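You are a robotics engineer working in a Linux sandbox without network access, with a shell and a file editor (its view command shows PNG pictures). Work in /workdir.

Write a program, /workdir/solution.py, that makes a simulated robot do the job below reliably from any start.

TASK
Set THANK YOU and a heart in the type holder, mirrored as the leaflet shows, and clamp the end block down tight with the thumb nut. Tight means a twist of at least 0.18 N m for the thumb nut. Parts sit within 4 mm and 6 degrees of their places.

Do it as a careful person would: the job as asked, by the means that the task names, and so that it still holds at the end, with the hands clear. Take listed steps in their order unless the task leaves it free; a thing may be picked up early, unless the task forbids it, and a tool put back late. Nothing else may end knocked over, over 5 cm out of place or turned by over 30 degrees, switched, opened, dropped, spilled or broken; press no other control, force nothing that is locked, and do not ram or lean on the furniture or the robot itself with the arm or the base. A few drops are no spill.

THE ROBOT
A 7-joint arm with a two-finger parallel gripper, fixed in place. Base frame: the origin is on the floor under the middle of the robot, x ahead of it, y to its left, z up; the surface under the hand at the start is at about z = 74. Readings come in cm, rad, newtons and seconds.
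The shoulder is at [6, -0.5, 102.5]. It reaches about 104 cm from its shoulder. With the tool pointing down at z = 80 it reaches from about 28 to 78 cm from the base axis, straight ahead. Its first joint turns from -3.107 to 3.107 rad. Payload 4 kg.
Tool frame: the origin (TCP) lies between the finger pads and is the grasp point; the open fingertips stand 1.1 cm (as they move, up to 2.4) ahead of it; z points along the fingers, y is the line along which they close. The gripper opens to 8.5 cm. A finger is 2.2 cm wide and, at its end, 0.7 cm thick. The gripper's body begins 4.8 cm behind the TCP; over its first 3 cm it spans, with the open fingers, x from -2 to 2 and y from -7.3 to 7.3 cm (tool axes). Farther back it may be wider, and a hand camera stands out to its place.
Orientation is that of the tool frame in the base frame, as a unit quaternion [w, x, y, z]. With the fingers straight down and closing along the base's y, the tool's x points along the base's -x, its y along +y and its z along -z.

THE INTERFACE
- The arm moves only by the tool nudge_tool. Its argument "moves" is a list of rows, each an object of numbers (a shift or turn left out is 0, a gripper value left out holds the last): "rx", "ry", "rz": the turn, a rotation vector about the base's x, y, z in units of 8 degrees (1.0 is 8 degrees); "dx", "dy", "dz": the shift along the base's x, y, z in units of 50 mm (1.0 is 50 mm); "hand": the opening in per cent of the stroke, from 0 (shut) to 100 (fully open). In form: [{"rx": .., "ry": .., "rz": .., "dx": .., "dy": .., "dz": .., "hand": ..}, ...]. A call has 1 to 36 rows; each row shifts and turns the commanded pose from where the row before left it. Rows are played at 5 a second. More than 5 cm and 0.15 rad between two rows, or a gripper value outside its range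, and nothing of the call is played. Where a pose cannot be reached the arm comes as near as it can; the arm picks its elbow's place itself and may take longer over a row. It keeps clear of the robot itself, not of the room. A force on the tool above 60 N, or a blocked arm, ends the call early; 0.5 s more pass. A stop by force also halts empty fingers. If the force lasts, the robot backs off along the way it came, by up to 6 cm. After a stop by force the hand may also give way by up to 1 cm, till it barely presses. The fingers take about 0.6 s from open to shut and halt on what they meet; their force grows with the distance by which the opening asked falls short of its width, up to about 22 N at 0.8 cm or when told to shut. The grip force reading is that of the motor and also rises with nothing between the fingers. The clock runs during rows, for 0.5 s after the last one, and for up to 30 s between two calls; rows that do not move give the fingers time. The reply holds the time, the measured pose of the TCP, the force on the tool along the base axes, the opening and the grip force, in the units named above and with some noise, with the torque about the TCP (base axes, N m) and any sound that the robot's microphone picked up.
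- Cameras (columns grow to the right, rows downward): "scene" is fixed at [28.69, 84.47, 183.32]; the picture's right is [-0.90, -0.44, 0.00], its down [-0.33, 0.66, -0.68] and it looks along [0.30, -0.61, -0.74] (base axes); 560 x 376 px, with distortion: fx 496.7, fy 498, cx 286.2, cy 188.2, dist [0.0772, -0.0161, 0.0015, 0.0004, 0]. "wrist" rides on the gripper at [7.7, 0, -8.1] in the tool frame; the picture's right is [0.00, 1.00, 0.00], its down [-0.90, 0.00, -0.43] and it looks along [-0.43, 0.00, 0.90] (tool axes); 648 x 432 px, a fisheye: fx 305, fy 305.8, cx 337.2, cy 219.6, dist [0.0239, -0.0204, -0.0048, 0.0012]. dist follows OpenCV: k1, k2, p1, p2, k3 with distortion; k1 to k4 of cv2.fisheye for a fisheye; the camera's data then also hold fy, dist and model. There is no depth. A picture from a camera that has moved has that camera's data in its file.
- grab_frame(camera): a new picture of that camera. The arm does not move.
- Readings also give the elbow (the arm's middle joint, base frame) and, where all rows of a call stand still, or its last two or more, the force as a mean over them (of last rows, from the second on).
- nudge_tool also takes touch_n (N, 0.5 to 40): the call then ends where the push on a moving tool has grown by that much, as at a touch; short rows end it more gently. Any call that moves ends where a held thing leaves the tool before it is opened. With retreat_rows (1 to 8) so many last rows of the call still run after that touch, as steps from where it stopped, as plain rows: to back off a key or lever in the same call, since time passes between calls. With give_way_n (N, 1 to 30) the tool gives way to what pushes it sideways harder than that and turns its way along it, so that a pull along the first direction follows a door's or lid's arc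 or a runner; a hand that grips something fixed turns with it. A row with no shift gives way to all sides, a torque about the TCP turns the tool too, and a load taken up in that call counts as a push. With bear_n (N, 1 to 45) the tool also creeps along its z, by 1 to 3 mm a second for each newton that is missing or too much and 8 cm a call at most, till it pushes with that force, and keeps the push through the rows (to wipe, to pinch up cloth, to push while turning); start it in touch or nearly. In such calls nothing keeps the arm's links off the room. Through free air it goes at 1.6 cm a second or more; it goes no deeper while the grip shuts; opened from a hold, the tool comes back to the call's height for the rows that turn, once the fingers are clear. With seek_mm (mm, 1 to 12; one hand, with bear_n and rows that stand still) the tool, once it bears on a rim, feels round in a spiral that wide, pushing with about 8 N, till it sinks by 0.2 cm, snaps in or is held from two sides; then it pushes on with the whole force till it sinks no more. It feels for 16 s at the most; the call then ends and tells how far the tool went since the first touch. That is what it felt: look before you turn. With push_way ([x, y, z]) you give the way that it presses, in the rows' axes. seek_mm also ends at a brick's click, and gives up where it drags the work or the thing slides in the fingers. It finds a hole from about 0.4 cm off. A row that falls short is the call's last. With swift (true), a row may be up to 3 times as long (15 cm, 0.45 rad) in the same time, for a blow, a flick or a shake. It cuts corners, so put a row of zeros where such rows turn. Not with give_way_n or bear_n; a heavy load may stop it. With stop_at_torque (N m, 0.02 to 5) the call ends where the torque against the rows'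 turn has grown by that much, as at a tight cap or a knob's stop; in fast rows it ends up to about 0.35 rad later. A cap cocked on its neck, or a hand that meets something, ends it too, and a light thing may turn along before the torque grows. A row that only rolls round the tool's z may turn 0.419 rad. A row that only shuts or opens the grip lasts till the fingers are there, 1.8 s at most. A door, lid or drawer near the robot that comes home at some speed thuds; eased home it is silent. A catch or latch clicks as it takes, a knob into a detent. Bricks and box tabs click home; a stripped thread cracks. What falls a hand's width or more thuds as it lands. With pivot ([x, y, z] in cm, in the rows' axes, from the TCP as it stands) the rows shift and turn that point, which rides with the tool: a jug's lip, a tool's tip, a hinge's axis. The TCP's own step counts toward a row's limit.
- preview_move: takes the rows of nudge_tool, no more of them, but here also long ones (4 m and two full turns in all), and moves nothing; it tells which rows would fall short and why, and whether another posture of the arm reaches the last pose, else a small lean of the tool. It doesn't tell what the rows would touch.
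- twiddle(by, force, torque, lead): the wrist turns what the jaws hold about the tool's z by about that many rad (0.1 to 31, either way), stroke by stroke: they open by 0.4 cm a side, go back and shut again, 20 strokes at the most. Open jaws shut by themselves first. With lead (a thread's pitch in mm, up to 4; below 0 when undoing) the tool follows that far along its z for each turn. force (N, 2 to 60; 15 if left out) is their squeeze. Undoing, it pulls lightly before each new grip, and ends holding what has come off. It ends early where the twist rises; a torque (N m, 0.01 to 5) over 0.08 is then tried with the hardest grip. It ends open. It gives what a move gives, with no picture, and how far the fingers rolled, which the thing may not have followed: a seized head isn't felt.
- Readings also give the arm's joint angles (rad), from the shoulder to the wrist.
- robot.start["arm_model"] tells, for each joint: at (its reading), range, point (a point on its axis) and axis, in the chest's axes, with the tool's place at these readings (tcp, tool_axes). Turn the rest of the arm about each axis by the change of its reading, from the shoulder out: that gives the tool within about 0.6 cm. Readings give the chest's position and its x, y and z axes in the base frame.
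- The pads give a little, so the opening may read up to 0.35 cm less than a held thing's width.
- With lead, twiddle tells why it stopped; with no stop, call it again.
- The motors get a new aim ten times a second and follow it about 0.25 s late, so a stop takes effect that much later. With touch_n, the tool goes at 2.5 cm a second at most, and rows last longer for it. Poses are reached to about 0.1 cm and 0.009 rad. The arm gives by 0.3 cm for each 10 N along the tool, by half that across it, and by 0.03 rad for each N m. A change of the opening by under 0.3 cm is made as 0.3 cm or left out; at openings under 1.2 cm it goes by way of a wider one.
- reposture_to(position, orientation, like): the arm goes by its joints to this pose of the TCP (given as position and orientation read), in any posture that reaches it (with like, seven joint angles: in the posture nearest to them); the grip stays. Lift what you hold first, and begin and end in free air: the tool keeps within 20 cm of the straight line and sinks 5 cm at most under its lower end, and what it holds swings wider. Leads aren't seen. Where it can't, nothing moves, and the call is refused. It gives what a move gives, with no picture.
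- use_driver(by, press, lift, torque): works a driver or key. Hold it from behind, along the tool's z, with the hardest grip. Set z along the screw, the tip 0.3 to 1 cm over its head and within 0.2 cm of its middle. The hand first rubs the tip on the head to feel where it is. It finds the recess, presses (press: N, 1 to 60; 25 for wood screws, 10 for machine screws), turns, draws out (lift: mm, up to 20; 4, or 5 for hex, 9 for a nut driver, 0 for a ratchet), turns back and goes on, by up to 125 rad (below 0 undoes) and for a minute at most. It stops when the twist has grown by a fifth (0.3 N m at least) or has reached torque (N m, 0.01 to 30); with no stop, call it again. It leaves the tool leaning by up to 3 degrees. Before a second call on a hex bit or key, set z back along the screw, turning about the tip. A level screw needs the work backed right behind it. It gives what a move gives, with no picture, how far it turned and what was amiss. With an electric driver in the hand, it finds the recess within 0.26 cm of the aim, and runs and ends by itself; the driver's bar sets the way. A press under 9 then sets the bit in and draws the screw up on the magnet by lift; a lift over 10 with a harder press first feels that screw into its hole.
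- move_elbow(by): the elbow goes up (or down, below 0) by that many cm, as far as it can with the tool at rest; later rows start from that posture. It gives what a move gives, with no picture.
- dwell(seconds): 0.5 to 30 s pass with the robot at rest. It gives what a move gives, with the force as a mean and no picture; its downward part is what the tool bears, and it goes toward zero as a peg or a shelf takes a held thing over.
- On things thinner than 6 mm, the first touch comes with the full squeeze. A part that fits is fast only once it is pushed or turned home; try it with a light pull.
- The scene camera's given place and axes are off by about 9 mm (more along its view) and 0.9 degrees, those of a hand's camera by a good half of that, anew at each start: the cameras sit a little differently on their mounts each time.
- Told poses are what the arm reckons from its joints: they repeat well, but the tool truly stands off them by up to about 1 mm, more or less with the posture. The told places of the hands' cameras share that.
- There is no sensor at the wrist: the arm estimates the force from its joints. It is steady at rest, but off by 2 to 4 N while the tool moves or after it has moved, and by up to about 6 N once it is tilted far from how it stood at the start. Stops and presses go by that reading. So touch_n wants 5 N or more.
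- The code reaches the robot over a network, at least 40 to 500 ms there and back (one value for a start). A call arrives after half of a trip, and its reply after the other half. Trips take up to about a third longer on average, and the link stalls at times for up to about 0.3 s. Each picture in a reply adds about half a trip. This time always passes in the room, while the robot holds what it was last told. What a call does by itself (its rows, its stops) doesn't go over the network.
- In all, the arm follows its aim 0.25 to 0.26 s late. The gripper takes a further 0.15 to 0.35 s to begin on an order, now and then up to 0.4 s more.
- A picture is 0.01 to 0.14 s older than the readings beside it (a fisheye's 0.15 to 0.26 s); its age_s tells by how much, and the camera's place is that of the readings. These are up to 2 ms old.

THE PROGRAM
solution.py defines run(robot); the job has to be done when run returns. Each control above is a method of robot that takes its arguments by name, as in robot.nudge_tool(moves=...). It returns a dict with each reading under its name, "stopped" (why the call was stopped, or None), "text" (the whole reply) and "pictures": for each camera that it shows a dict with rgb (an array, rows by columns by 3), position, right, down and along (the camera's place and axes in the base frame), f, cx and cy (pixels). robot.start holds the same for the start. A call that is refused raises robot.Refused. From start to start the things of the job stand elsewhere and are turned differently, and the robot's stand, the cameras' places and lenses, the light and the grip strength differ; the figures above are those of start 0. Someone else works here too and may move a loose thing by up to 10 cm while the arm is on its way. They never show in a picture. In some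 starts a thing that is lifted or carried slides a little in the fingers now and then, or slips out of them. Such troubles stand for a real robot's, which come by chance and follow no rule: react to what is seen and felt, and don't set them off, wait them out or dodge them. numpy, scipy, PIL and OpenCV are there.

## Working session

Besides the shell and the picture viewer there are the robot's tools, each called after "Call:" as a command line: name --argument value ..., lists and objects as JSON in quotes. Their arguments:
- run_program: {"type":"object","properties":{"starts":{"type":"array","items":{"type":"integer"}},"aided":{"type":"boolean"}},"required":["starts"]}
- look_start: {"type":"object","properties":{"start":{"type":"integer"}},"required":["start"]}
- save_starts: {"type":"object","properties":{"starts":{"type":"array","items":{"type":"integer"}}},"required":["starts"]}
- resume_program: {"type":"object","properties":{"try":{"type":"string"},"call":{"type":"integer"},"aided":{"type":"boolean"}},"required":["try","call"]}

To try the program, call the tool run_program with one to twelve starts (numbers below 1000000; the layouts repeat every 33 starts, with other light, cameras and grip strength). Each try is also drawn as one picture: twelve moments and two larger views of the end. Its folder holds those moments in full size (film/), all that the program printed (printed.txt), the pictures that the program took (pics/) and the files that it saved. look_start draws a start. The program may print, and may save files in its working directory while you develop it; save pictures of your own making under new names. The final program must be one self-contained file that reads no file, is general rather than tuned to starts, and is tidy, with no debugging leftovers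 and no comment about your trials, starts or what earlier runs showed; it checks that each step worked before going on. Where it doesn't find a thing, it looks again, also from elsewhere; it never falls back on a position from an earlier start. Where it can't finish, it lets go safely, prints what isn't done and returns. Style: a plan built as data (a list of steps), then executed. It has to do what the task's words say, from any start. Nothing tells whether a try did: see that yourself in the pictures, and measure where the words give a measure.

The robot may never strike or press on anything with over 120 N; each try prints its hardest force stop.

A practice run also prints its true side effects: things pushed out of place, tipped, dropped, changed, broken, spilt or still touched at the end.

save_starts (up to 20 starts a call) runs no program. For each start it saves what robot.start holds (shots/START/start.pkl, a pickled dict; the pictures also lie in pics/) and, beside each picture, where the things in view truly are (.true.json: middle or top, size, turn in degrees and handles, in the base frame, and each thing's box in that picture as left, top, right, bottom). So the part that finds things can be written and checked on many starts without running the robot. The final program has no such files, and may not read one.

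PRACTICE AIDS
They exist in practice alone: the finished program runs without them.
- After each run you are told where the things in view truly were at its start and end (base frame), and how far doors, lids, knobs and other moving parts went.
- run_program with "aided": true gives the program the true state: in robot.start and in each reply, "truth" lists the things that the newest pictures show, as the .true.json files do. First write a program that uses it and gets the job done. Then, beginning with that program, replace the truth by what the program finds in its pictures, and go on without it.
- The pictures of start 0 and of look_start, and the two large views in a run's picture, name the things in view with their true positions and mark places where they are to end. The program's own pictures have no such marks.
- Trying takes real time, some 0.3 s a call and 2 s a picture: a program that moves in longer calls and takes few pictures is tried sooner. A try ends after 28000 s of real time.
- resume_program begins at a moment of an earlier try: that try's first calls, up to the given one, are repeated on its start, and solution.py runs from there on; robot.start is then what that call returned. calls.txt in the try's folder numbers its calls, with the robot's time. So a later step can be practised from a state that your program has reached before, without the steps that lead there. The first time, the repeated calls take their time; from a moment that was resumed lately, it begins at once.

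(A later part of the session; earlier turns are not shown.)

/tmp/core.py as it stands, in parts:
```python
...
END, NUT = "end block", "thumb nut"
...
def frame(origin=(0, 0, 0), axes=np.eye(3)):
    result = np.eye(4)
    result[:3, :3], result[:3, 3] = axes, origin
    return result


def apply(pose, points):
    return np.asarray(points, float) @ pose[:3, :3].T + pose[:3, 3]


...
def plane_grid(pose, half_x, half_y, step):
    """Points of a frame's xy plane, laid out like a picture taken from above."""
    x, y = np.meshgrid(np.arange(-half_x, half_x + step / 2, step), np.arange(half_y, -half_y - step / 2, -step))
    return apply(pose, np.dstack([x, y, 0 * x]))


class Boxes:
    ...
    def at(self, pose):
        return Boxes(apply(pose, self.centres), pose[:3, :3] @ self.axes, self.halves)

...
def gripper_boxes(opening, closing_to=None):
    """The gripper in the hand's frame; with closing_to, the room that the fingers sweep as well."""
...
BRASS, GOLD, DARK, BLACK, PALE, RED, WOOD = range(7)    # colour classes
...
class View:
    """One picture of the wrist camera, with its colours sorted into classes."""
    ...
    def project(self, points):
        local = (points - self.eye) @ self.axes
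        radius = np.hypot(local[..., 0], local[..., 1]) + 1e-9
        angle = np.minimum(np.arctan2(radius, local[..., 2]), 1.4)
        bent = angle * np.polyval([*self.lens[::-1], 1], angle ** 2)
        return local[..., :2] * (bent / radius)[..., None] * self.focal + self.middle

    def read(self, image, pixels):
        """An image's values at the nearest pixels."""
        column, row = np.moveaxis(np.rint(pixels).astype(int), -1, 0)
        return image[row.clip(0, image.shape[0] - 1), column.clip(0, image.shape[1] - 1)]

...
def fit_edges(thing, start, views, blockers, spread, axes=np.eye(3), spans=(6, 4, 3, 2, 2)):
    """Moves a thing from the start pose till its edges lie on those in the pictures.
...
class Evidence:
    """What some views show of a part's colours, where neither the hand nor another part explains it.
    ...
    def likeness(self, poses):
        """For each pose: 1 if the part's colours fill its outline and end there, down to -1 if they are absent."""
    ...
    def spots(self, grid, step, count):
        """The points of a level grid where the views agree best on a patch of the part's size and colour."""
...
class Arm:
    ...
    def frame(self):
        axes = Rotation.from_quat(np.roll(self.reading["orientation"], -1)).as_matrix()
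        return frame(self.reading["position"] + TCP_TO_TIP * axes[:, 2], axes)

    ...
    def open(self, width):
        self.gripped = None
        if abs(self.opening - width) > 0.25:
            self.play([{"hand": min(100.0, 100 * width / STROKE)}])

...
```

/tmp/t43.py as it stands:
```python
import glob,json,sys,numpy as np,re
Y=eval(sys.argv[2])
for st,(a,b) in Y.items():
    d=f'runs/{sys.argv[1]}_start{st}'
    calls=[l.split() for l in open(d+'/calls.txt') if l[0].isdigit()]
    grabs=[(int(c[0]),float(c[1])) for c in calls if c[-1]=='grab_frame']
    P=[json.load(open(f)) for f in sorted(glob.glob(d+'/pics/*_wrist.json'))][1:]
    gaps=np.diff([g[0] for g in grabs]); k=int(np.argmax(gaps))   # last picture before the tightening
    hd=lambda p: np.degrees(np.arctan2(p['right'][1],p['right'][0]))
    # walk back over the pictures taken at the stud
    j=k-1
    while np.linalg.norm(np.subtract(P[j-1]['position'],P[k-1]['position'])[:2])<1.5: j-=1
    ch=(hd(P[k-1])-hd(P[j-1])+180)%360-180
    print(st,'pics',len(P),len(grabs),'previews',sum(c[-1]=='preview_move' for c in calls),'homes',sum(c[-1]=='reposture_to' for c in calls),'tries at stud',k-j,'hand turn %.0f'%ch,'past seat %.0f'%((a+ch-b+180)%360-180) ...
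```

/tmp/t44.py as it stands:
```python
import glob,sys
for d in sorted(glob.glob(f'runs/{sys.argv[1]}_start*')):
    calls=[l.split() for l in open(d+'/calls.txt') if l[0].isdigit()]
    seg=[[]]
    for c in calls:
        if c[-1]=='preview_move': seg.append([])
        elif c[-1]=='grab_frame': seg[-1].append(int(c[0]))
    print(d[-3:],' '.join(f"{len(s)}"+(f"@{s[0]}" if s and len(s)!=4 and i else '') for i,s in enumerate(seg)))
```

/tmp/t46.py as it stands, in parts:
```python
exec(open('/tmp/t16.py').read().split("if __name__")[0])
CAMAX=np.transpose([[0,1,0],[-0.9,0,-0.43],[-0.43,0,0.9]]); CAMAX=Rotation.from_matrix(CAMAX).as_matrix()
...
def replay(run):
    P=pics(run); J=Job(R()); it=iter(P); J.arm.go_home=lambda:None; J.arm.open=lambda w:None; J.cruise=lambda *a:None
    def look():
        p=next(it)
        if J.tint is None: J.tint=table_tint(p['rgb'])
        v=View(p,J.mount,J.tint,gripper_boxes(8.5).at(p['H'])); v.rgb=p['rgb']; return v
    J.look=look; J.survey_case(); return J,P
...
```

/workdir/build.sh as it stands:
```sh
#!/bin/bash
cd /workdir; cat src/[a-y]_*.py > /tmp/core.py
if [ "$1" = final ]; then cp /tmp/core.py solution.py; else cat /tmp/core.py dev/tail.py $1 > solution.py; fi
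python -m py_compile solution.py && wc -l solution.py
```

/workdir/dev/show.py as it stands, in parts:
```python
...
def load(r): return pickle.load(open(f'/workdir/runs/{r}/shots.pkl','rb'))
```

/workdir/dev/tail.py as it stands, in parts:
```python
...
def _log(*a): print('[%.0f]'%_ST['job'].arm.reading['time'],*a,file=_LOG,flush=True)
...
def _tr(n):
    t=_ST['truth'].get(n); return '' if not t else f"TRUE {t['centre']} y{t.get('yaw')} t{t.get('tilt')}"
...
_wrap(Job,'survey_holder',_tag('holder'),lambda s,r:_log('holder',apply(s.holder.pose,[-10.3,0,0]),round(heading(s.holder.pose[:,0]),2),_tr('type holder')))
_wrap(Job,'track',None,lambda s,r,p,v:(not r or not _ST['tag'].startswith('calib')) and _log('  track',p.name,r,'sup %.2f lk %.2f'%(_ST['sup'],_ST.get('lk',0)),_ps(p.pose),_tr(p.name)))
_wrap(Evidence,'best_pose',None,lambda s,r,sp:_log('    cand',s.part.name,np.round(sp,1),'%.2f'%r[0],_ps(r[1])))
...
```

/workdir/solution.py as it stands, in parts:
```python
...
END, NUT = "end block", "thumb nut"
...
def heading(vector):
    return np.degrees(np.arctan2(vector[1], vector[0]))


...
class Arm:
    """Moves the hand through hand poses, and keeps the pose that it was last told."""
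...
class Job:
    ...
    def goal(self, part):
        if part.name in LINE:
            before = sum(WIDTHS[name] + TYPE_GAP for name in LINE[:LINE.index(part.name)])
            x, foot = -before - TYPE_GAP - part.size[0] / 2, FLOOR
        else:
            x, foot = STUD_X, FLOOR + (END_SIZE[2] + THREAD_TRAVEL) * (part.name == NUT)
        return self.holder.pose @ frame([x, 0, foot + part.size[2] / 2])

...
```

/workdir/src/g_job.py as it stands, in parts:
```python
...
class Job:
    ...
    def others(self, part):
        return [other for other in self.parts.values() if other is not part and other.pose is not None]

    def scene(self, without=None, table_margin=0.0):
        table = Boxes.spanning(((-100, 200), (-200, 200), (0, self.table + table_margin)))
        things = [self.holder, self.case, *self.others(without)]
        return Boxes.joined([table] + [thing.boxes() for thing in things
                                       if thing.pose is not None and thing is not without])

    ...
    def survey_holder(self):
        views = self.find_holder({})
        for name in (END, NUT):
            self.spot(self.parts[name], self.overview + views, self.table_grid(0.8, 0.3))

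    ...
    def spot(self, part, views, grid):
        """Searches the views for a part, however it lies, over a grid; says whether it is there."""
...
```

```bash
cd /workdir && cat > /tmp/t47.py <<'EOF'
exec(open('/tmp/t46.py').read().split("if __name__")[0])
J,P=replay('020_start112'); J.survey_holder()
mk=lambda p,w=8.5: View(p,J.mount,J.tint,gripper_boxes(w).at(p['H']))
part=J.parts[END]
for a,c in ((66,(74,28)),(71,(61,43))):
    V=[mk(p) for p in P[a:a+5]]; ev=Evidence(part,V,J.others(part),J.scene(part))
    print(a,[(np.round(r[1][:2,3]),round(r[0],2)) for r in map(ev.best_pose,ev.spots(plane_grid(frame([*c,J.table+1]),14,14,0.3),0.3,3))])
J.spot(part,V,plane_grid(frame([*c,J.table+1]),14,14,0.3))
for i in list(range(71,77))+[1,2,16,17]:
    v=mk(P[i],8.5 if i!=76 else 3.6); sc=J.scene(part); q,s=fit_edges(part,part.pose,[v],sc,[0.3,0.3,0,0,0,5])
    top=v.project(apply(part.pose,[[1,0,0.8],[-1,0,0.8]]))
    print(i,'sup %.2f lk %.2f'%(s,Evidence(part,[v],J.others(part),sc,True).likeness(q[None])[0]),'dark',v.read(v.classes[...,DARK],top),'light',v.read(v.light,top))
EOF
python /tmp/t47.py
```

```text
Traceback (most recent call last):
  File "/tmp/t47.py", line 1, in <module>
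    exec(open('/tmp/t46.py').read().split("if __name__")[0])
    ~~~~^^^^^^^^^^^^^^^^^^^^^^^^^^^^^^^^^^^^^^^^^^^^^^^^^^^^
  File "<string>", line 1
    exec(open('/tmp/t16.py').read().split("
                                          ^
SyntaxError: unterminated string literal (detected at line 1)
```

```bash
cd /workdir && sed -i "1s/.*/exec(open('\/tmp\/t46.py').read().rsplit('if __name__',1)[0])/" /tmp/t47.py && python /tmp/t47.py
```

```text
66 [(array([61., 43.]), np.float64(1.56)), (array([74., 16.]), np.float64(0.48)), (array([73., 26.]), np.float64(0.33))]
71 [(array([61., 43.]), np.float64(1.42)), (array([75., 28.]), np.float64(0.16)), (array([75., 29.]), np.float64(0.01))]
71 sup 0.92 lk 0.58 dark [0.48 0.88] light [0.6  0.48]
72 sup 0.91 lk 0.53 dark [0.71 0.69] light [0.55 0.56]
73 sup 0.84 lk 0.05 dark [0.24 0.25] light [0.63 0.61]
74 sup 0.98 lk 0.62 dark [0.63 0.77] light [0.56 0.52]
75 sup 0.81 lk 0.87 dark [1. 1.] light [0.34 0.37]
76 sup 0.88 lk 0.46 dark [0.28 1.  ] light [0.63 0.41]
1 sup 0.66 lk 0.90 dark [1. 1.] light [0.45 0.43]
2 sup 0.00 lk 0.00 dark [0.3  0.45] light [0.6  0.56]
16 sup 1.00 lk 0.05 dark [0.88 1.  ] light [0.52 0.25]
17 sup 0.87 lk 0.23 dark [0.93 0.8 ] light [0.48 0.52]
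```

Call:
run_program --starts '[122,123,124,125,126,127,128,129,130,131]'

```text
start 122: the program ran to its end; ended at 691 s after 396 calls; force stops 0; side effects: none; picture: runs/021_start122/film.png
truly, at the start (base frame, cm): letter t block middle [59.9, -24.9, 75.7], turned -122.0 degrees; letter h block middle [54.6, -16.3, 75.7], turned -122.0 degrees; letter a block middle [63.2, -10.8, 75.7], turned -122.0 degrees; letter n block middle [59.4, -8.5, 75.7], turned -122.0 degrees; letter k block middle [64.7, -17.1, 75.7], turned -122.0 degrees; blank space block middle [56.0, -22.6, 75.4], turned -122.0 degrees; letter y block middle [57.0, -12.4, 75.7], turned -122.0 degrees; letter o block middle [67.1, -13.2, 75.7], turned -122.0 degrees; letter u block middle [58.4, -18.7, 75.7], turned -122.0 degrees; heart type block middle [57.5, -28.9, 75.7], turned -122.0 degrees; end block middle [44.9, 7.6, 74.8], turned 103.0 degrees; thumb nut middle [49.3, 28.4, 74.8], turned 24.0 degrees; letter v block middle [60.8, -14.8, 75.7], turned -122.0 degrees; type case middle [58.4, -18.7, 74.4], turned -122.0 degrees; letter e block middle [62.3, -21.0, 75.7], turned -122.0 degrees; letter l block middle [53.6, -26.5, 75.7], turned -122.0 degrees
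truly, at the end (base frame, cm): letter t block middle [63.0, 2.7, 76.4], turned -90.0 degrees; letter h block middle [63.0, 4.3, 76.4], turned -90.0 degrees; letter a block middle [63.0, 6.2, 76.4], turned -90.0 degrees; letter n block middle [63.0, 8.1, 76.4], turned -90.0 degrees; letter k block middle [63.0, 9.9, 76.4], turned -90.0 degrees; blank space block middle [63.0, 11.3, 76.1], turned -90.0 degrees; letter y block middle [63.0, 12.6, 76.4], turned -90.0 degrees; letter o block middle [63.0, 14.4, 76.4], turned -90.0 degrees; letter u block middle [63.0, 16.3, 76.4], turned -90.0 degrees; heart type block middle [63.0, 18.3, 76.4], turned -90.0 degrees; end block middle [63.0, 21.4, 76.0], turned 90.0 degrees; thumb nut middle [63.0, 21.4, 77.6], turned 1.0 degrees; type holder middle [63.0, 12.2, 76.0], turned -90.0 degrees; leaflet middle [87.6, 18.4, 87.3], turned -95.0 degrees; letter v block middle [60.8, -14.8, 75.7], turned -122.0 degrees; type case middle [58.4, -18.7, 74.4], turned -122.0 degrees
The thumb nut took a twist of 0.36 N m.
The line is set and the thumb nut is tight.

start 123: the program ran to its end; ended at 647 s after 352 calls; force stops 0; side effects: none; picture: runs/021_start123/film.png
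truly, at the start (base frame, cm): letter t block middle [69.5, -14.7, 75.7], turned -90.0 degrees; letter h block middle [60.4, -10.1, 75.7], turned -90.0 degrees; letter a block middle [64.9, -0.9, 75.7], turned -90.0 degrees; letter n block middle [60.4, -0.9, 75.7], turned -90.0 degrees; letter k block middle [69.4, -5.5, 75.7], turned -90.0 degrees; blank space block middle [65.0, -14.7, 75.4], turned -90.0 degrees; letter y block middle [60.4, -5.5, 75.7], turned -90.0 degrees; letter o block middle [69.4, -0.9, 75.7], turned -90.0 degrees; letter u block middle [64.9, -10.1, 75.7], turned -90.0 degrees; heart type block middle [69.5, -19.3, 75.7], turned -90.0 degrees; end block middle [47.2, 35.9, 74.8], turned 6.0 degrees; thumb nut middle [75.9, 25.1, 74.8], turned 115.0 degrees; type holder middle [68.0, 22.2, 76.0], turned -90.0 degrees
truly, at the end (base frame, cm): letter t block middle [68.0, 12.7, 76.4], turned -90.0 degrees; letter h block middle [68.0, 14.3, 76.4], turned -90.0 degrees; letter a block middle [68.0, 16.2, 76.4], turned -90.0 degrees; letter n block middle [68.0, 18.1, 76.4], turned -90.0 degrees; letter k block middle [68.0, 19.9, 76.4], turned -90.0 degrees; blank space block middle [68.0, 21.3, 76.1], turned -90.0 degrees; letter y block middle [68.0, 22.6, 76.4], turned -89.0 degrees; letter o block middle [68.0, 24.5, 76.4], turned -90.0 degrees; letter u block middle [68.0, 26.5, 76.4], turned -90.0 degrees; heart type block middle [67.9, 28.5, 76.4], turned -90.0 degrees; end block middle [67.9, 31.4, 76.0], turned 90.0 degrees; thumb nut middle [67.9, 31.4, 77.6], turned 108.0 degrees; type holder middle [68.0, 22.2, 76.0], turned -90.0 degrees; leaflet middle [95.2, 27.5, 87.3], turned -91.0 degrees; letter v block middle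 [64.9, -5.5, 75.7], turned -90.0 degrees; letter e block middle [69.4, -10.1, 75.7], turned -90.0 degrees
The thumb nut took a twist of 0.38 N m.
The line is set and the thumb nut is tight.

start 124: the program ran to its end; ended at 850 s after 541 calls; force stops 0; side effects: none; picture: runs/021_start124/film.png
truly, at the start (base frame, cm): letter t block middle [66.8, -0.3, 75.7], turned -80.0 degrees; letter h block middle [57.1, 2.6, 75.7], turned -80.0 degrees; letter a block middle [59.8, 12.4, 75.7], turned -80.0 degrees; letter n block middle [55.4, 11.6, 75.7], turned -80.0 degrees; letter k block middle [65.1, 8.7, 75.7], turned -80.0 degrees; blank space block middle [62.4, -1.1, 75.4], turned -80.0 degrees; letter y block middle [56.3, 7.1, 75.7], turned -80.0 degrees; letter o block middle [64.3, 13.2, 75.7], turned -80.0 degrees; letter u block middle [61.5, 3.4, 75.7], turned -80.0 degrees; heart type block middle [67.6, -4.8, 75.7], turned -80.0 degrees; end block middle [79.6, 50.4, 74.8], turned 120.0 degrees; thumb nut middle [64.4, 50.4, 74.8], turned 7.0 degrees
truly, at the end (base frame, cm): letter t block middle [67.9, 22.7, 76.4], turned -91.0 degrees; letter h block middle [68.0, 24.3, 76.4], turned -90.0 degrees; letter a block middle [68.0, 26.2, 76.4], turned -90.0 degrees; letter n block middle [68.1, 28.1, 76.4], turned -90.0 degrees; letter k block middle [68.1, 29.9, 76.4], turned -90.0 degrees; blank space block middle [68.1, 31.3, 76.1], turned -90.0 degrees; letter y block middle [68.1, 32.6, 76.4], turned -91.0 degrees; letter o block middle [68.1, 34.4, 76.4], turned -91.0 degrees; letter u block middle [68.1, 36.3, 76.4], turned -91.0 degrees; heart type block middle [68.2, 38.4, 76.4], turned -91.0 degrees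; end block middle [68.2, 41.4, 76.0], turned 89.0 degrees; thumb nut middle [68.2, 41.4, 77.6], turned -29.0 degrees; type holder middle [68.1, 32.2, 76.0], turned -91.0 degrees; leaflet middle [96.5, 30.5, 87.3], turned -95.0 degrees; letter v block middle [60.7, 7.9, 75.7], turned -80.0 degrees; letter e block middle [65.9, 4.2, 75.7], turned -80.0 degrees
The thumb nut took a twist of 0.36 N m.
The line is set and the thumb nut is tight.

start 125: the program ran to its end; ended at 796 s after 495 calls; force stops 0; side effects: none; picture: runs/021_start125/film.png
truly, at the start (base frame, cm): letter t block middle [56.9, -9.0, 75.7], turned -108.0 degrees; letter h block middle [49.8, -1.8, 75.7], turned -108.0 degrees; letter a block middle [56.9, 5.6, 75.7], turned -108.0 degrees; letter n block middle [52.6, 6.9, 75.7], turned -108.0 degrees; letter k block middle [59.7, -0.2, 75.7], turned -108.0 degrees; blank space block middle [52.6, -7.6, 75.4], turned -108.0 degrees; letter y block middle [51.2, 2.6, 75.7], turned -108.0 degrees; letter o block middle [61.1, 4.2, 75.7], turned -108.0 degrees; letter u block middle [54.0, -3.2, 75.7], turned -108.0 degrees; heart type block middle [55.5, -13.3, 75.7], turned -108.0 degrees; end block middle [45.1, 18.1, 74.8], turned 27.0 degrees; thumb nut middle [71.0, 34.2, 74.8], turned 75.0 degrees; letter l block middle [51.2, -12.0, 75.7], turned -108.0 degrees; letter e block middle [58.3, -4.6, 75.7], turned -108.0 degrees; type case middle [54.0, -3.2, 74.4], turned -108.0 degrees; letter v block middle [55.4, 1.2, 75.7], turned -108.0 degrees
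truly, at the end (base frame, cm): letter t block middle [63.0, 17.7, 76.4], turned -90.0 degrees; letter h block middle [63.0, 19.4, 76.4], turned -90.0 degrees; letter a block middle [63.0, 21.2, 76.4], turned -90.0 degrees; letter n block middle [63.0, 23.2, 76.4], turned -90.0 degrees; letter k block middle [63.0, 24.9, 76.4], turned -89.0 degrees; blank space block middle [63.0, 26.3, 76.1], turned -89.0 degrees; letter y block middle [63.0, 27.7, 76.4], turned -90.0 degrees; letter o block middle [63.0, 29.5, 76.4], turned -90.0 degrees; letter u block middle [63.0, 31.4, 76.4], turned -90.0 degrees; heart type block middle [63.0, 33.5, 76.4], turned -90.0 degrees; end block middle [63.0, 36.4, 76.0], turned 90.0 degrees; thumb nut middle [63.0, 36.4, 77.6], turned 57.0 degrees; type holder middle [63.0, 27.2, 76.0], turned -90.0 degrees; leaflet middle [88.9, 38.9, 87.3], turned -76.0 degrees; letter v block middle [55.5, 1.2, 75.7], turned -108.0 degrees; type case middle [54.0, -3.2, 74.4], turned -108.0 degrees
The thumb nut took a twist of 0.34 N m.
The line is set and the thumb nut is tight.

start 126: the program ran to its end; ended at 809 s after 447 calls; force stops 0; side effects: none; picture: runs/021_start126/film.png
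truly, at the start (base frame, cm): letter t block middle [60.5, -21.3, 75.7], turned -85.0 degrees; letter h block middle [51.1, -17.5, 75.7], turned -85.0 degrees; letter a block middle [54.8, -7.9, 75.7], turned -85.0 degrees; letter n block middle [50.3, -8.3, 75.7], turned -85.0 degrees; letter k block middle [59.7, -12.1, 75.7], turned -85.0 degrees; blank space block middle [56.0, -21.7, 75.4], turned -85.0 degrees; letter y block middle [50.7, -12.9, 75.7], turned -85.0 degrees; letter o block middle [59.3, -7.5, 75.7], turned -85.0 degrees; letter u block middle [55.6, -17.1, 75.7], turned -85.0 degrees; heart type block middle [60.9, -25.8, 75.7], turned -85.0 degrees; end block middle [71.2, 13.8, 74.8], turned 59.0 degrees; thumb nut middle [47.6, 13.9, 74.8], turned -118.0 degrees; type holder middle [63.0, 12.2, 76.0], turned -90.0 degrees; letter v block middle [55.2, -12.5, 75.7], turned -85.0 degrees
truly, at the end (base frame, cm): letter t block middle [63.0, 2.8, 76.4], turned -90.0 degrees; letter h block middle [63.0, 4.4, 76.4], turned -90.0 degrees; letter a block middle [63.0, 6.3, 76.4], turned -90.0 degrees; letter n block middle [63.0, 8.2, 76.4], turned -90.0 degrees; letter k block middle [63.0, 9.9, 76.4], turned -90.0 degrees; blank space block middle [63.0, 11.3, 76.1], turned -90.0 degrees; letter y block middle [63.0, 12.7, 76.4], turned -90.0 degrees; letter o block middle [63.0, 14.5, 76.4], turned -90.0 degrees; letter u block middle [63.0, 16.4, 76.4], turned -90.0 degrees; heart type block middle [62.9, 18.4, 76.4], turned -90.0 degrees; end block middle [63.0, 21.3, 76.0], turned 90.0 degrees; thumb nut middle [63.0, 21.4, 77.6], turned -146.0 degrees; type holder middle [63.0, 12.2, 76.0], turned -90.0 degrees; leaflet middle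 [90.6, 21.4, 87.3], turned -80.0 degrees; letter v block middle [55.2, -12.5, 75.7], turned -85.0 degrees; letter e block middle [60.1, -16.7, 75.7], turned -85.0 degrees
The thumb nut took a twist of 0.32 N m.
The line is set and the thumb nut is tight.

start 127: the program ran to its end; ended at 813 s after 481 calls; force stops 0; side effects: none; picture: runs/021_start127/film.png
truly, at the start (base frame, cm): letter t block middle [67.1, -6.4, 75.7], turned -91.0 degrees; letter h block middle [58.2, -1.6, 75.7], turned -91.0 degrees; letter a block middle [63.0, 7.5, 75.7], turned -91.0 degrees; letter n block middle [58.5, 7.6, 75.7], turned -91.0 degrees; letter k block middle [67.3, 2.8, 75.7], turned -91.0 degrees; blank space block middle [62.6, -6.3, 75.4], turned -91.0 degrees; letter y block middle [58.3, 3.0, 75.7], turned -91.0 degrees; letter o block middle [67.5, 7.4, 75.7], turned -91.0 degrees; letter u block middle [62.7, -1.7, 75.7], turned -91.0 degrees; heart type block middle [67.0, -11.0, 75.7], turned -91.0 degrees; end block middle [53.8, 36.9, 74.8], turned 37.0 degrees; thumb nut middle [71.2, 35.2, 74.8], turned -146.0 degrees
truly, at the end (base frame, cm): letter t block middle [63.0, 17.7, 76.4], turned -90.0 degrees; letter h block middle [63.0, 19.4, 76.4], turned -90.0 degrees; letter a block middle [63.0, 21.2, 76.4], turned -90.0 degrees; letter n block middle [63.0, 23.1, 76.4], turned -90.0 degrees; letter k block middle [63.0, 24.9, 76.4], turned -90.0 degrees; blank space block middle [63.0, 26.3, 76.2], turned -90.0 degrees; letter y block middle [63.0, 27.7, 76.4], turned -90.0 degrees; letter o block middle [63.0, 29.6, 76.4], turned -90.0 degrees; letter u block middle [63.0, 31.5, 76.4], turned -90.0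 degrees; heart type block middle [63.0, 33.5, 76.4], turned -90.0 degrees; end block middle [63.0, 36.5, 76.0], turned 90.0 degrees; thumb nut middle [63.0, 36.4, 77.6], turned -168.0 degrees; type holder middle [63.0, 27.2, 76.0], turned -90.0 degrees; leaflet middle [88.9, 16.4, 87.3], turned -84.0 degrees; letter v block middle [62.8, 2.9, 75.7], turned -91.0 degrees; letter e block middle [67.2, -1.8, 75.7], turned -91.0 degrees
The thumb nut took a twist of 0.34 N m.
The line is set and the thumb nut is tight.

start 128: the program ran to its end; ended at 886 s after 520 calls; force stops 0; side effects: none; picture: runs/021_start128/film.png
truly, at the start (base frame, cm): letter t block middle [57.5, -9.8, 75.7], turned -107.0 degrees; letter h block middle [50.3, -2.8, 75.7], turned -107.0 degrees; letter a block middle [57.3, 4.7, 75.7], turned -107.0 degrees; letter n block middle [53.0, 6.0, 75.7], turned -107.0 degrees; letter k block middle [60.2, -1.0, 75.7], turned -107.0 degrees; blank space block middle [53.2, -8.5, 75.4], turned -107.0 degrees; letter y block middle [51.6, 1.6, 75.7], turned -107.0 degrees; letter o block middle [61.6, 3.4, 75.7], turned -107.0 degrees; letter u block middle [54.6, -4.1, 75.7], turned -107.0 degrees; heart type block middle [56.2, -14.2, 75.7], turned -107.0 degrees; end block middle [54.3, 32.6, 74.8], turned -176.0 degrees; thumb nut middle [71.3, 19.4, 74.8], turned -15.0 degrees; letter l block middle [51.9, -12.9, 75.7], turned -107.0 degrees; type case middle [54.6, -4.1, 74.4], turned -107.0 degrees
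truly, at the end (base frame, cm): letter t block middle [63.0, 17.7, 76.4], turned -90.0 degrees; letter h block middle [63.0, 19.4, 76.4], turned -90.0 degrees; letter a block middle [63.0, 21.2, 76.4], turned -90.0 degrees; letter n block middle [63.0, 23.1, 76.4], turned -90.0 degrees; letter k block middle [63.0, 24.9, 76.4], turned -90.0 degrees; blank space block middle [63.0, 26.3, 76.1], turned -90.0 degrees; letter y block middle [63.0, 27.7, 76.4], turned -90.0 degrees; letter o block middle [63.0, 29.5, 76.4], turned -90.0 degrees; letter u block middle [63.0, 31.4, 76.4], turned -91.0 degrees; heart type block middle [63.0, 33.4, 76.4], turned -91.0 degrees; end block middle [63.0, 36.4, 76.0], turned -90.0 degrees; thumb nut middle [63.0, 36.4, 77.6], turned -25.0 degrees; type holder middle [63.0, 27.2, 76.0], turned -90.0 degrees; leaflet middle [89.1, 16.6, 87.3], turned -97.0 degrees; letter v block middle [55.9, 0.3, 75.7], turned -107.0 degrees; type case middle [54.6, -4.1, 74.4], turned -107.0 degrees
The thumb nut took a twist of 0.26 N m.
The line is set and the thumb nut is tight.

start 129: the program ran to its end; ended at 818 s after 481 calls; force stops 0; side effects: none; picture: runs/021_start129/film.png
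truly, at the start (base frame, cm): letter t block middle [71.0, -12.0, 75.7], turned -65.0 degrees; letter h block middle [60.9, -11.7, 75.7], turned -65.0 degrees; letter a block middle [61.1, -1.4, 75.7], turned -65.0 degrees; letter n block middle [57.0, -3.3, 75.7], turned -65.0 degrees; letter k block middle [67.1, -3.7, 75.7], turned -65.0 degrees; blank space block middle [67.0, -13.9, 75.4], turned -65.0 degrees; letter y block middle [59.0, -7.5, 75.7], turned -65.0 degrees; letter o block middle [65.2, 0.5, 75.7], turned -65.0 degrees; letter u block middle [65.0, -9.7, 75.7], turned -65.0 degrees; heart type block middle [73.0, -16.2, 75.7], turned -65.0 degrees; end block middle [65.9, 31.6, 74.8], turned -175.0 degrees; thumb nut middle [80.8, 27.8, 74.8], turned 80.0 degrees; letter v block middle [63.1, -5.6, 75.7], turned -65.0 degrees; type case middle [65.0, -9.7, 74.4], turned -65.0 degrees; letter e block middle [69.1, -7.8, 75.7], turned -65.0 degrees; letter l block middle [68.9, -18.1, 75.7], turned -65.0 degrees
truly, at the end (base frame, cm): letter t block middle [73.0, 12.7, 76.4], turned -90.0 degrees; letter h block middle [73.0, 14.4, 76.4], turned -90.0 degrees; letter a block middle [73.0, 16.2, 76.4], turned -90.0 degrees; letter n block middle [73.0, 18.1, 76.4], turned -90.0 degrees; letter k block middle [73.0, 19.9, 76.4], turned -90.0 degrees; blank space block middle [73.0, 21.3, 76.1], turned -90.0 degrees; letter y block middle [73.0, 22.7, 76.4], turned -90.0 degrees; letter o block middle [73.0, 24.5, 76.4], turned -90.0 degrees; letter u block middle [73.0, 26.4, 76.4], turned -90.0 degrees; heart type block middle [73.0, 28.3, 76.4], turned -90.0 degrees; end block middle [72.9, 31.4, 76.0], turned -90.0 degrees; thumb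 nut middle [73.0, 31.4, 77.6], turned 96.0 degrees; type holder middle [73.0, 22.2, 76.0], turned -90.0 degrees; leaflet middle [102.7, 21.6, 87.3], turned -90.0 degrees; letter v block middle [63.1, -5.6, 75.7], turned -65.0 degrees; letter e block middle [69.1, -7.8, 75.7], turned -65.0 degrees
The thumb nut took a twist of 0.38 N m.
The line is set and the thumb nut is tight.

start 130: the program ran to its end; ended at 1005 s after 530 calls; force stops 0; side effects: none; picture: runs/021_start130/film.png
truly, at the start (base frame, cm): letter t block middle [60.6, -6.5, 75.7], turned -62.0 degrees; letter h block middle [50.5, -6.6, 75.7], turned -62.0 degrees; letter a block middle [50.1, 3.6, 75.7], turned -62.0 degrees; letter n block middle [46.2, 1.5, 75.7], turned -62.0 degrees; letter k block middle [56.3, 1.7, 75.7], turned -62.0 degrees; blank space block middle [56.6, -8.6, 75.4], turned -62.0 degrees; letter y block middle [48.3, -2.6, 75.7], turned -62.0 degrees; letter o block middle [54.1, 5.7, 75.7], turned -62.0 degrees; letter u block middle [54.4, -4.5, 75.7], turned -62.0 degrees; heart type block middle [62.7, -10.5, 75.7], turned -62.0 degrees; end block middle [53.3, 31.5, 74.8], turned 155.0 degrees; thumb nut middle [65.1, 47.9, 74.8], turned 140.0 degrees; letter l block middle [58.7, -12.7, 75.7], turned -62.0 degrees; type case middle [54.4, -4.5, 74.4], turned -62.0 degrees; letter v block middle [52.3, -0.5, 75.7], turned -62.0 degrees; letter e block middle [58.4, -2.4, 75.7], turned -62.0 degrees
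truly, at the end (base frame, cm): letter t block middle [63.0, 17.8, 76.4], turned -90.0 degrees; letter h block middle [63.0, 19.4, 76.4], turned -90.0 degrees; letter a block middle [63.0, 21.3, 76.4], turned -90.0 degrees; letter n block middle [63.0, 23.2, 76.4], turned -90.0 degrees; letter k block middle [63.0, 24.9, 76.4], turned -90.0 degrees; blank space block middle [63.0, 26.3, 76.1], turned -90.0 degrees; letter y block middle [63.0, 27.7, 76.4], turned -90.0 degrees; letter o block middle [63.0, 29.5, 76.4], turned -90.0 degrees; letter u block middle [63.0, 31.4, 76.4], turned -90.0 degrees; heart type block middle [62.9, 33.5, 76.4], turned -90.0 degrees; end block middle [62.9, 36.4, 76.0], turned 90.0 degrees; thumb nut middle [62.9, 36.4, 77.6], turned 136.0 degrees; type holder middle [63.0, 27.2, 76.0], turned -90.0 degrees; leaflet middle [83.2, 39.6, 87.3], turned -82.0 degrees; letter v block middle [52.3, -0.5, 75.7], turned -62.0 degrees; letter e block middle [58.4, -2.4, 75.7], turned -62.0 degrees
The thumb nut took a twist of 0.30 N m.
The line is set and the thumb nut is tight.

start 131: the program ran to its end; ended at 761 s after 356 calls; force stops 0; side effects: none; picture: runs/021_start131/film.png
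truly, at the start (base frame, cm): letter t block middle [72.2, -16.2, 75.7], turned -91.0 degrees; letter h block middle [63.3, -11.4, 75.7], turned -91.0 degrees; letter a block middle [68.0, -2.3, 75.7], turned -91.0 degrees; letter n block middle [63.5, -2.2, 75.7], turned -91.0 degrees; letter k block middle [72.4, -7.0, 75.7], turned -91.0 degrees; blank space block middle [67.7, -16.1, 75.4], turned -91.0 degrees; letter y block middle [63.4, -6.8, 75.7], turned -91.0 degrees; letter o block middle [72.5, -2.4, 75.7], turned -91.0 degrees; letter u block middle [67.8, -11.5, 75.7], turned -91.0 degrees; heart type block middle [72.1, -20.8, 75.7], turned -91.0 degrees; end block middle [74.3, 24.9, 74.8], turned 43.0 degrees; thumb nut middle [51.7, 9.9, 74.8], turned -37.0 degrees; type holder middle [63.0, 17.2, 76.0], turned -90.0 degrees; letter v block middle [67.9, -6.9, 75.7], turned -91.0 degrees
truly, at the end (base frame, cm): letter t block middle [63.0, 7.7, 76.4], turned -90.0 degrees; letter h block middle [63.0, 9.4, 76.4], turned -90.0 degrees; letter a block middle [63.0, 11.3, 76.4], turned -90.0 degrees; letter n block middle [63.0, 13.2, 76.4], turned -90.0 degrees; letter k block middle [63.0, 14.9, 76.4], turned -90.0 degrees; blank space block middle [63.0, 16.3, 76.1], turned -90.0 degrees; letter y block middle [63.0, 17.7, 76.4], turned -90.0 degrees; letter o block middle [63.0, 19.5, 76.4], turned -90.0 degrees; letter u block middle [63.0, 21.4, 76.4], turned -90.0 degrees; heart type block middle [63.0, 23.5, 76.4], turned -90.0 degrees; end block middle [63.0, 26.4, 76.0], turned 90.0 degrees; thumb nut middle [63.0, 26.4, 77.6], turned -61.0 degrees; type holder middle [63.0, 17.2, 76.0], turned -90.0 degrees; leaflet middle [89.2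, 16.9, 87.3], turned -91.0 degrees; letter v block middle [67.9, -6.9, 75.7], turned -91.0 degrees; type case middle [67.8, -11.5, 74.4], turned -91.0 degrees
The thumb nut took a twist of 0.40 N m.
The line is set and the thumb nut is tight.
```

```bash
cd /workdir && python /tmp/t43.py 021 "{122:(24,1),123:(115,108),124:(7,-29),125:(75,57),126:(-118,-146),127:(-146,-168),128:(-15,-25),129:(80,96),130:(140,136),131:(-37,-61)}"; python /tmp/t44.py 021
```

```text
122 pics 72 72 previews 12 homes 1 tries at stud 1 hand turn 1 past seat 24 tighten 271 s
123 pics 72 72 previews 12 homes 1 tries at stud 1 hand turn 13 past seat 20 tighten 234 s
124 pics 76 76 previews 13 homes 1 tries at stud 1 hand turn -13 past seat 23 tighten 403 s
125 pics 72 72 previews 12 homes 1 tries at stud 1 hand turn 3 past seat 21 tighten 365 s
126 pics 78 78 previews 13 homes 1 tries at stud 1 hand turn -6 past seat 22 tighten 333 s
127 pics 103 103 previews 13 homes 1 tries at stud 1 hand turn 2 past seat 24 tighten 228 s
128 pics 80 80 previews 12 homes 1 tries at stud 1 hand turn 10 past seat 20 tighten 384 s
129 pics 72 72 previews 12 homes 1 tries at stud 1 hand turn 41 past seat 25 tighten 381 s
130 pics 86 86 previews 13 homes 1 tries at stud 1 hand turn 17 past seat 21 tighten 410 s
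131 pics 72 72 previews 12 homes 1 tries at stud 1 hand turn 5 past seat 29 tighten 277 s
122 18 4 4 4 4 4 4 4 4 4 7@189 4 7@228
123 18 4 4 4 4 4 4 4 4 4 7@186 4 7@224
124 18 4 4 4 4 4 4 4 4 4 7@185 4 4 7@241
125 18 4 4 4 4 4 4 4 4 4 7@188 4 7@228
126 18 4 4 4 4 4 4 4 4 4 7@184 6@209 4 7@240
127 18 4 5@55 4 4 4 4 4 4 4 7@190 23@215 11@310 7@357
128 18 4 4 4 4 4 4 4 4 5@171 7@194 11@219 7@269
129 18 4 4 4 4 4 4 4 4 4 7@186 4 7@225
130 18 4 4 4 4 4 4 4 4 7@169 4 7@206 11@233 7@282
131 18 4 4 4 4 4 4 4 4 4 7@183 4 7@220
```

```bash
cd /workdir && python - <<'EOF'
import glob,json,cv2,numpy as np
fs=sorted(glob.glob('runs/021_start127/pics/*_wrist.json'))[1:]
for i in range(62,97): p=json.load(open(fs[i])); print(i,p['position'],end=' ')
ims=[]
for st,idx in ((127,(63,64,70,80)),(127,(86,87,90,94)),(128,(63,64,66,71)),(130,(69,70,73,77))):
    fs=sorted(glob.glob(f'runs/021_start{st}/pics/*_wrist.png'))[1:]
    r=[]
    for i in idx:
        im=cv2.resize(cv2.imread(fs[i])[200:380,240:440],(240,216),interpolation=cv2.INTER_CUBIC); cv2.putText(im,f"{st}:{i}",(4,16),0,0.55,(0,0,255),2); r.append(im)
    ims.append(np.hstack(r))
cv2.imwrite('/tmp/v.png',np.vstack(ims))
EOF
```

```text
62 [59.92, 41.54, 90.25] 63 [59.79, 41.58, 85.48] 64 [62.84, 44.19, 90.1] 65 [62.96, 43.97, 90.55] 66 [63.06, 44.22, 90.43] 67 [62.97, 44.32, 90.46] 68 [63.0, 44.31, 90.53] 69 [62.94, 44.26, 90.58] 70 [62.88, 44.28, 90.47] 71 [62.89, 44.1, 90.5] 72 [63.17, 44.21, 90.49] 73 [63.22, 44.18, 90.57] 74 [63.23, 44.26, 90.57] 75 [63.05, 44.38, 90.53] 76 [62.91, 44.27, 90.59] 77 [62.95, 44.16, 90.59] 78 [62.86, 44.06, 90.61] 79 [43.95, 42.71, 90.56] 80 [30.03, 35.56, 88.51] 81 [44.56, 48.94, 88.47] 82 [48.11, 38.82, 93.71] 83 [57.87, 34.62, 88.42] 84 [43.51, 21.17, 88.49] 85 [44.03, 42.82, 89.48] 86 [44.03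, 42.89, 85.55] 87 [62.96, 44.21, 90.49] 88 [63.14, 44.31, 90.44] 89 [63.07, 44.28, 90.69] 90 [63.07, 44.48, 90.69] 91 [63.03, 44.53, 90.44] 92 [62.89, 44.37, 90.52] 93 [63.0, 44.3, 90.53] 94 [62.98, 44.12, 90.67] 95 [62.92, 44.26, 91.41] 96 [74.51, 40.48, 90.92] 
```

View /tmp/v.png

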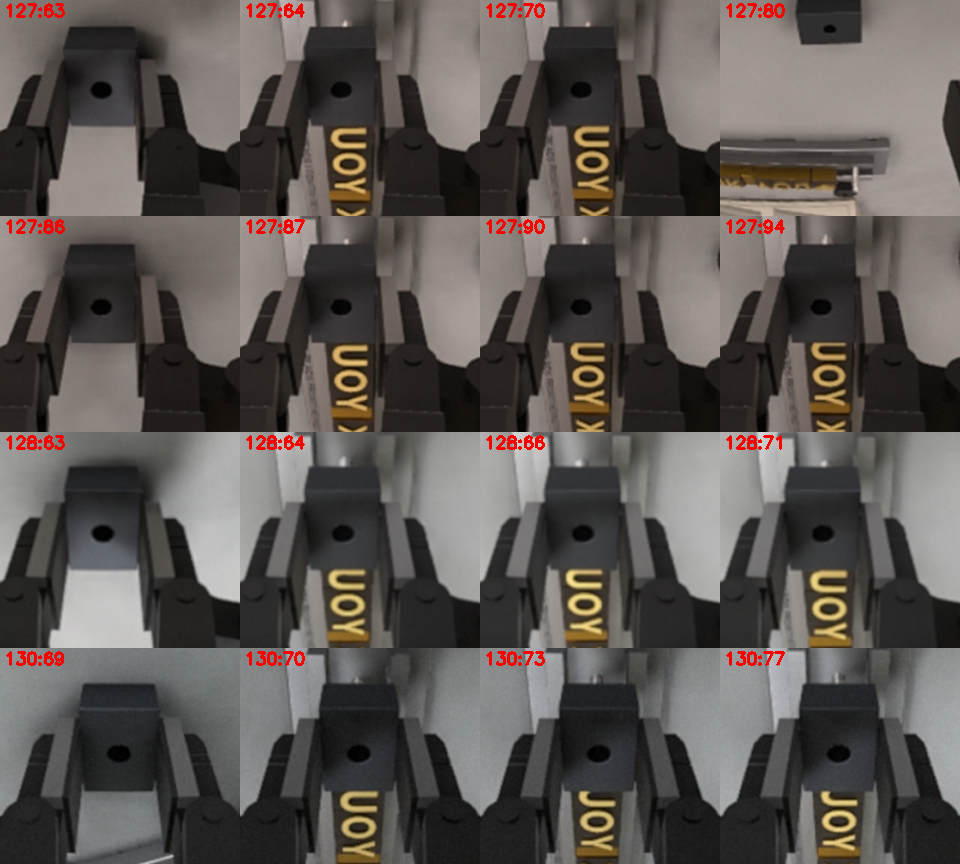

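```bash
cd /workdir && cp solution.py /tmp/final_021.py && cat > dev/endtest.py <<'EOF'

# ---- practice: logs more round the end block
_lo=Arm.lower
def _lo2(self,h):
    _lo(self,h); j=_ST['job']
    if j.carried and j.carried[0].name in (END,NUT):
        _log('   lowered to %.2f of %.2f'%(self.frame[2,3],h),'est',(self.frame@j.carried[1])[:3,3],'yaw %.1f'%heading((self.frame@j.carried[1])[:,0]),'goal',j.goal(j.carried[0])[:3,3],self.reading['wrist_force'],self.reading['wrist_torque'],_tr(j.carried[0].name),_tr('heart'))
Arm.lower=_lo2
PLAN=PLAN[:-2]
EOF
./build.sh dev/endtest.py
```

```text
1589 solution.py
```

Call:
run_program --starts '[127,128,130]' --aided true

```text
start 127: the program ran to its end; ended at 409 s after 242 calls; force stops 0; side effects: none; picture: runs/022_start127/film.png
truly, at the start (base frame, cm): letter t block middle [67.1, -6.4, 75.7], turned -91.0 degrees; letter h block middle [58.2, -1.6, 75.7], turned -91.0 degrees; letter a block middle [63.0, 7.5, 75.7], turned -91.0 degrees; letter n block middle [58.5, 7.6, 75.7], turned -91.0 degrees; letter k block middle [67.3, 2.8, 75.7], turned -91.0 degrees; blank space block middle [62.6, -6.3, 75.4], turned -91.0 degrees; letter y block middle [58.3, 3.0, 75.7], turned -91.0 degrees; letter o block middle [67.5, 7.4, 75.7], turned -91.0 degrees; letter u block middle [62.7, -1.7, 75.7], turned -91.0 degrees; heart type block middle [67.0, -11.0, 75.7], turned -91.0 degrees; end block middle [53.8, 36.9, 74.8], turned 37.0 degrees; thumb nut middle [71.2, 35.2, 74.8], turned -146.0 degrees
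truly, at the end (base frame, cm): letter t block middle [63.0, 17.7, 76.4], turned -90.0 degrees; letter h block middle [63.0, 19.3, 76.4], turned -90.0 degrees; letter a block middle [63.0, 21.2, 76.4], turned -90.0 degrees; letter n block middle [63.0, 23.1, 76.4], turned -90.0 degrees; letter k block middle [63.0, 24.9, 76.4], turned -90.0 degrees; blank space block middle [63.0, 26.3, 76.1], turned -90.0 degrees; letter y block middle [63.0, 27.7, 76.4], turned -90.0 degrees; letter o block middle [63.0, 29.5, 76.4], turned -90.0 degrees; letter u block middle [63.0, 31.4, 76.4], turned -90.0 degrees; heart type block middle [63.0, 33.5, 76.4], turned -90.0 degrees; end block middle [63.0, 36.4, 76.0], turned 90.0 degrees; thumb nut middle [63.0, 36.4, 78.2], turned -148.0 degrees; type holder middle [63.0, 27.2, 76.0], turned -90.0 degrees; leaflet middle [88.9, 16.4, 87.3], turned -84.0 degrees; letter v block middle [62.8, 2.9, 75.7], turned -91.0 degrees; letter e block middle [67.2, -1.8, 75.7], turned -91.0 degrees
The line is set and the thumb nut is tight.

start 128: the program ran to its end; ended at 484 s after 259 calls; force stops 0; side effects: none; picture: runs/022_start128/film.png
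truly, at the start (base frame, cm): letter t block middle [57.5, -9.8, 75.7], turned -107.0 degrees; letter h block middle [50.3, -2.8, 75.7], turned -107.0 degrees; letter a block middle [57.3, 4.7, 75.7], turned -107.0 degrees; letter n block middle [53.0, 6.0, 75.7], turned -107.0 degrees; letter k block middle [60.2, -1.0, 75.7], turned -107.0 degrees; blank space block middle [53.2, -8.5, 75.4], turned -107.0 degrees; letter y block middle [51.6, 1.6, 75.7], turned -107.0 degrees; letter o block middle [61.6, 3.4, 75.7], turned -107.0 degrees; letter u block middle [54.6, -4.1, 75.7], turned -107.0 degrees; heart type block middle [56.2, -14.2, 75.7], turned -107.0 degrees; end block middle [54.3, 32.6, 74.8], turned -176.0 degrees; thumb nut middle [71.3, 19.4, 74.8], turned -15.0 degrees; letter l block middle [51.9, -12.9, 75.7], turned -107.0 degrees; type case middle [54.6, -4.1, 74.4], turned -107.0 degrees
truly, at the end (base frame, cm): letter t block middle [63.0, 17.7, 76.4], turned -90.0 degrees; letter h block middle [63.0, 19.3, 76.4], turned -90.0 degrees; letter a block middle [63.0, 21.2, 76.4], turned -90.0 degrees; letter n block middle [63.0, 23.1, 76.4], turned -90.0 degrees; letter k block middle [63.0, 24.9, 76.4], turned -90.0 degrees; blank space block middle [63.0, 26.3, 76.1], turned -91.0 degrees; letter y block middle [63.0, 27.6, 76.4], turned -91.0 degrees; letter o block middle [63.0, 29.5, 76.4], turned -91.0 degrees; letter u block middle [63.0, 31.4, 76.4], turned -91.0 degrees; heart type block middle [63.0, 33.5, 76.4], turned -91.0 degrees; end block middle [63.0, 36.4, 76.0], turned -91.0 degrees; thumb nut middle [63.0, 36.4, 78.2], turned -12.0 degrees; type holder middle [63.0, 27.2, 76.0], turned -90.0 degrees; leaflet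 middle [89.1, 16.6, 87.3], turned -97.0 degrees; letter v block middle [55.9, 0.3, 75.7], turned -107.0 degrees; type case middle [54.6, -4.1, 74.4], turned -107.0 degrees
The line is set and the thumb nut is tight.

start 130: the program ran to its end; ended at 581 s after 290 calls; force stops 0; side effects: none; picture: runs/022_start130/film.png
truly, at the start (base frame, cm): letter t block middle [60.6, -6.5, 75.7], turned -62.0 degrees; letter h block middle [50.5, -6.6, 75.7], turned -62.0 degrees; letter a block middle [50.1, 3.6, 75.7], turned -62.0 degrees; letter n block middle [46.2, 1.5, 75.7], turned -62.0 degrees; letter k block middle [56.3, 1.7, 75.7], turned -62.0 degrees; blank space block middle [56.6, -8.6, 75.4], turned -62.0 degrees; letter y block middle [48.3, -2.6, 75.7], turned -62.0 degrees; letter o block middle [54.1, 5.7, 75.7], turned -62.0 degrees; letter u block middle [54.4, -4.5, 75.7], turned -62.0 degrees; heart type block middle [62.7, -10.5, 75.7], turned -62.0 degrees; end block middle [53.3, 31.5, 74.8], turned 155.0 degrees; thumb nut middle [65.1, 47.9, 74.8], turned 140.0 degrees; letter l block middle [58.7, -12.7, 75.7], turned -62.0 degrees; type case middle [54.4, -4.5, 74.4], turned -62.0 degrees; letter v block middle [52.3, -0.5, 75.7], turned -62.0 degrees; letter e block middle [58.4, -2.4, 75.7], turned -62.0 degrees
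truly, at the end (base frame, cm): letter t block middle [63.0, 17.7, 76.4], turned -90.0 degrees; letter h block middle [63.0, 19.3, 76.4], turned -90.0 degrees; letter a block middle [63.0, 21.2, 76.4], turned -90.0 degrees; letter n block middle [63.0, 23.1, 76.4], turned -90.0 degrees; letter k block middle [63.0, 24.9, 76.4], turned -90.0 degrees; blank space block middle [63.0, 26.3, 76.2], turned -90.0 degrees; letter y block middle [63.0, 27.7, 76.4], turned -90.0 degrees; letter o block middle [63.0, 29.6, 76.4], turned -90.0 degrees; letter u block middle [63.0, 31.4, 76.4], turned -90.0 degrees; heart type block middle [63.0, 33.4, 76.4], turned -90.0 degrees; end block middle [63.0, 36.4, 76.0], turned 90.0 degrees; thumb nut middle [63.0, 36.4, 78.2], turned 151.0 degrees; type holder middle [63.0, 27.2, 76.0], turned -90.0 degrees; leaflet middle [83.2, 39.6, 87.3], turned -82.0 degrees; letter v block middle [52.3, -0.5, 75.7], turned -62.0 degrees; letter e block middle [58.4, -2.4, 75.7], turned -62.0 degrees
The line is set and the thumb nut is tight.
```

```bash
cd /workdir && cp /tmp/final_021.py solution.py; for s in 127 128 130; do echo == $s; awk '/PLACE end/{p=1} /PLACE thumb/{p=0} p' runs/022_start$s/log.txt | grep "lowered\|holder\|choose" | cut -c1-230 | sed 's/TRUE //g; s/  */ /g' | head -7; done
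```

```text
== 127
[361] choose end block [ 53.8 36.9 74.95 -143.02 0. 0. ] -> [ 62.99 36.4 76.15 -90.04 0. 0. ] True w 2.4 hold [0. 0. 0.2]
[374] holder [63. 27.28 73.95] 0.58
[378] lowered to 78.86 of 76.16 est [63. 36.48 78.55] yaw -90.0 goal [63.01 36.43 75.95] [-1.1, 2.0, 0.9] [-0.33, -0.16, 0.04] [63.0, 36.6, 78.8] y90.0 t1 [63.0, 33.5, 76.4] y-90.0 t0
[380] holder [63.01 27.31 73.95] 0.71
[387] lowered to 76.87 of 76.18 est [63.03 36.3 76.54] yaw -90.0 goal [63.01 36.46 75.95] [-1.0, -0.6, 1.1] [-0.02, -0.11, 0.0] [63.1, 36.4, 76.8] y90.0 t1 [63.0, 33.5, 76.4] y-90.0 t0
== 128
[420] choose end block [ 54.38 32.53 74.94 -175.91 0. 0. ] -> [ 63.05 36.31 76.14 -89.94 0. 0. ] True w 2.4 hold [0. 0. 0.2]
[444] holder [63.07 27.18 73.94] 0.52
[448] lowered to 78.81 of 76.10 est [63.09 36.31 78.55] yaw 89.8 goal [63.06 36.33 75.94] [-0.9, -0.7, -0.5] [-0.04, 0.08, 0.22] [63.1, 36.5, 78.7] y-91.0 t0 [63.0, 33.5, 76.4] y-91.0 t0
[450] holder [63.05 27.21 73.94] 0.59
[457] lowered to 76.12 of 76.16 est [63.03 36.22 75.8 ] yaw 89.9 goal [63.04 36.36 75.94] [-0.1, -1.2, 0.7] [0.11, 0.22, 0.12] [63.0, 36.4, 76.0] y-91.0 t1 [63.0, 33.5, 76.4] y-91.0 t0
== 130
[479] choose end block [ 53.39 31.49 75. -24.87 0. 0. ] -> [ 63.04 36.39 76.2 -90.07 0. 0. ] True w 2.4 hold [-0. 0. 0.2]
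[496] holder [63.05 27.27 74. ] 0.69
[501] lowered to 78.91 of 76.29 est [63.08 36.45 78.52] yaw -89.8 goal [63.06 36.42 76. ] [0.1, 0.8, 0.0] [-0.03, 0.02, 0.12] [63.1, 36.6, 78.8] y90.0 t1 [63.0, 33.4, 76.4] y-90.0 t0
[502] holder [63.04 27.28 74. ] 0.70
[507] lowered to 78.89 of 76.24 est [63.02 36.36 78.55] yaw -90.3 goal [63.05 36.43 76. ] [-0.9, 1.0, -0.1] [-0.13, -0.23, -0.01] [63.0, 36.5, 78.8] y90.0 t1 [63.0, 33.4, 76.4] y-90.0 t0
[509] holder [63.05 27.29 74. ] 0.69
[515] lowered to 78.90 of 76.28 est [63.12 36.43 78.52] yaw -90.2 goal [63.06 36.44 76. ] [-0.8, 0.1, -1.1] [0.04, -0.04, -0.04] [63.1, 36.6, 78.8] y90.0 t0 [63.0, 33.4, 76.4] y-90.0 t0
```

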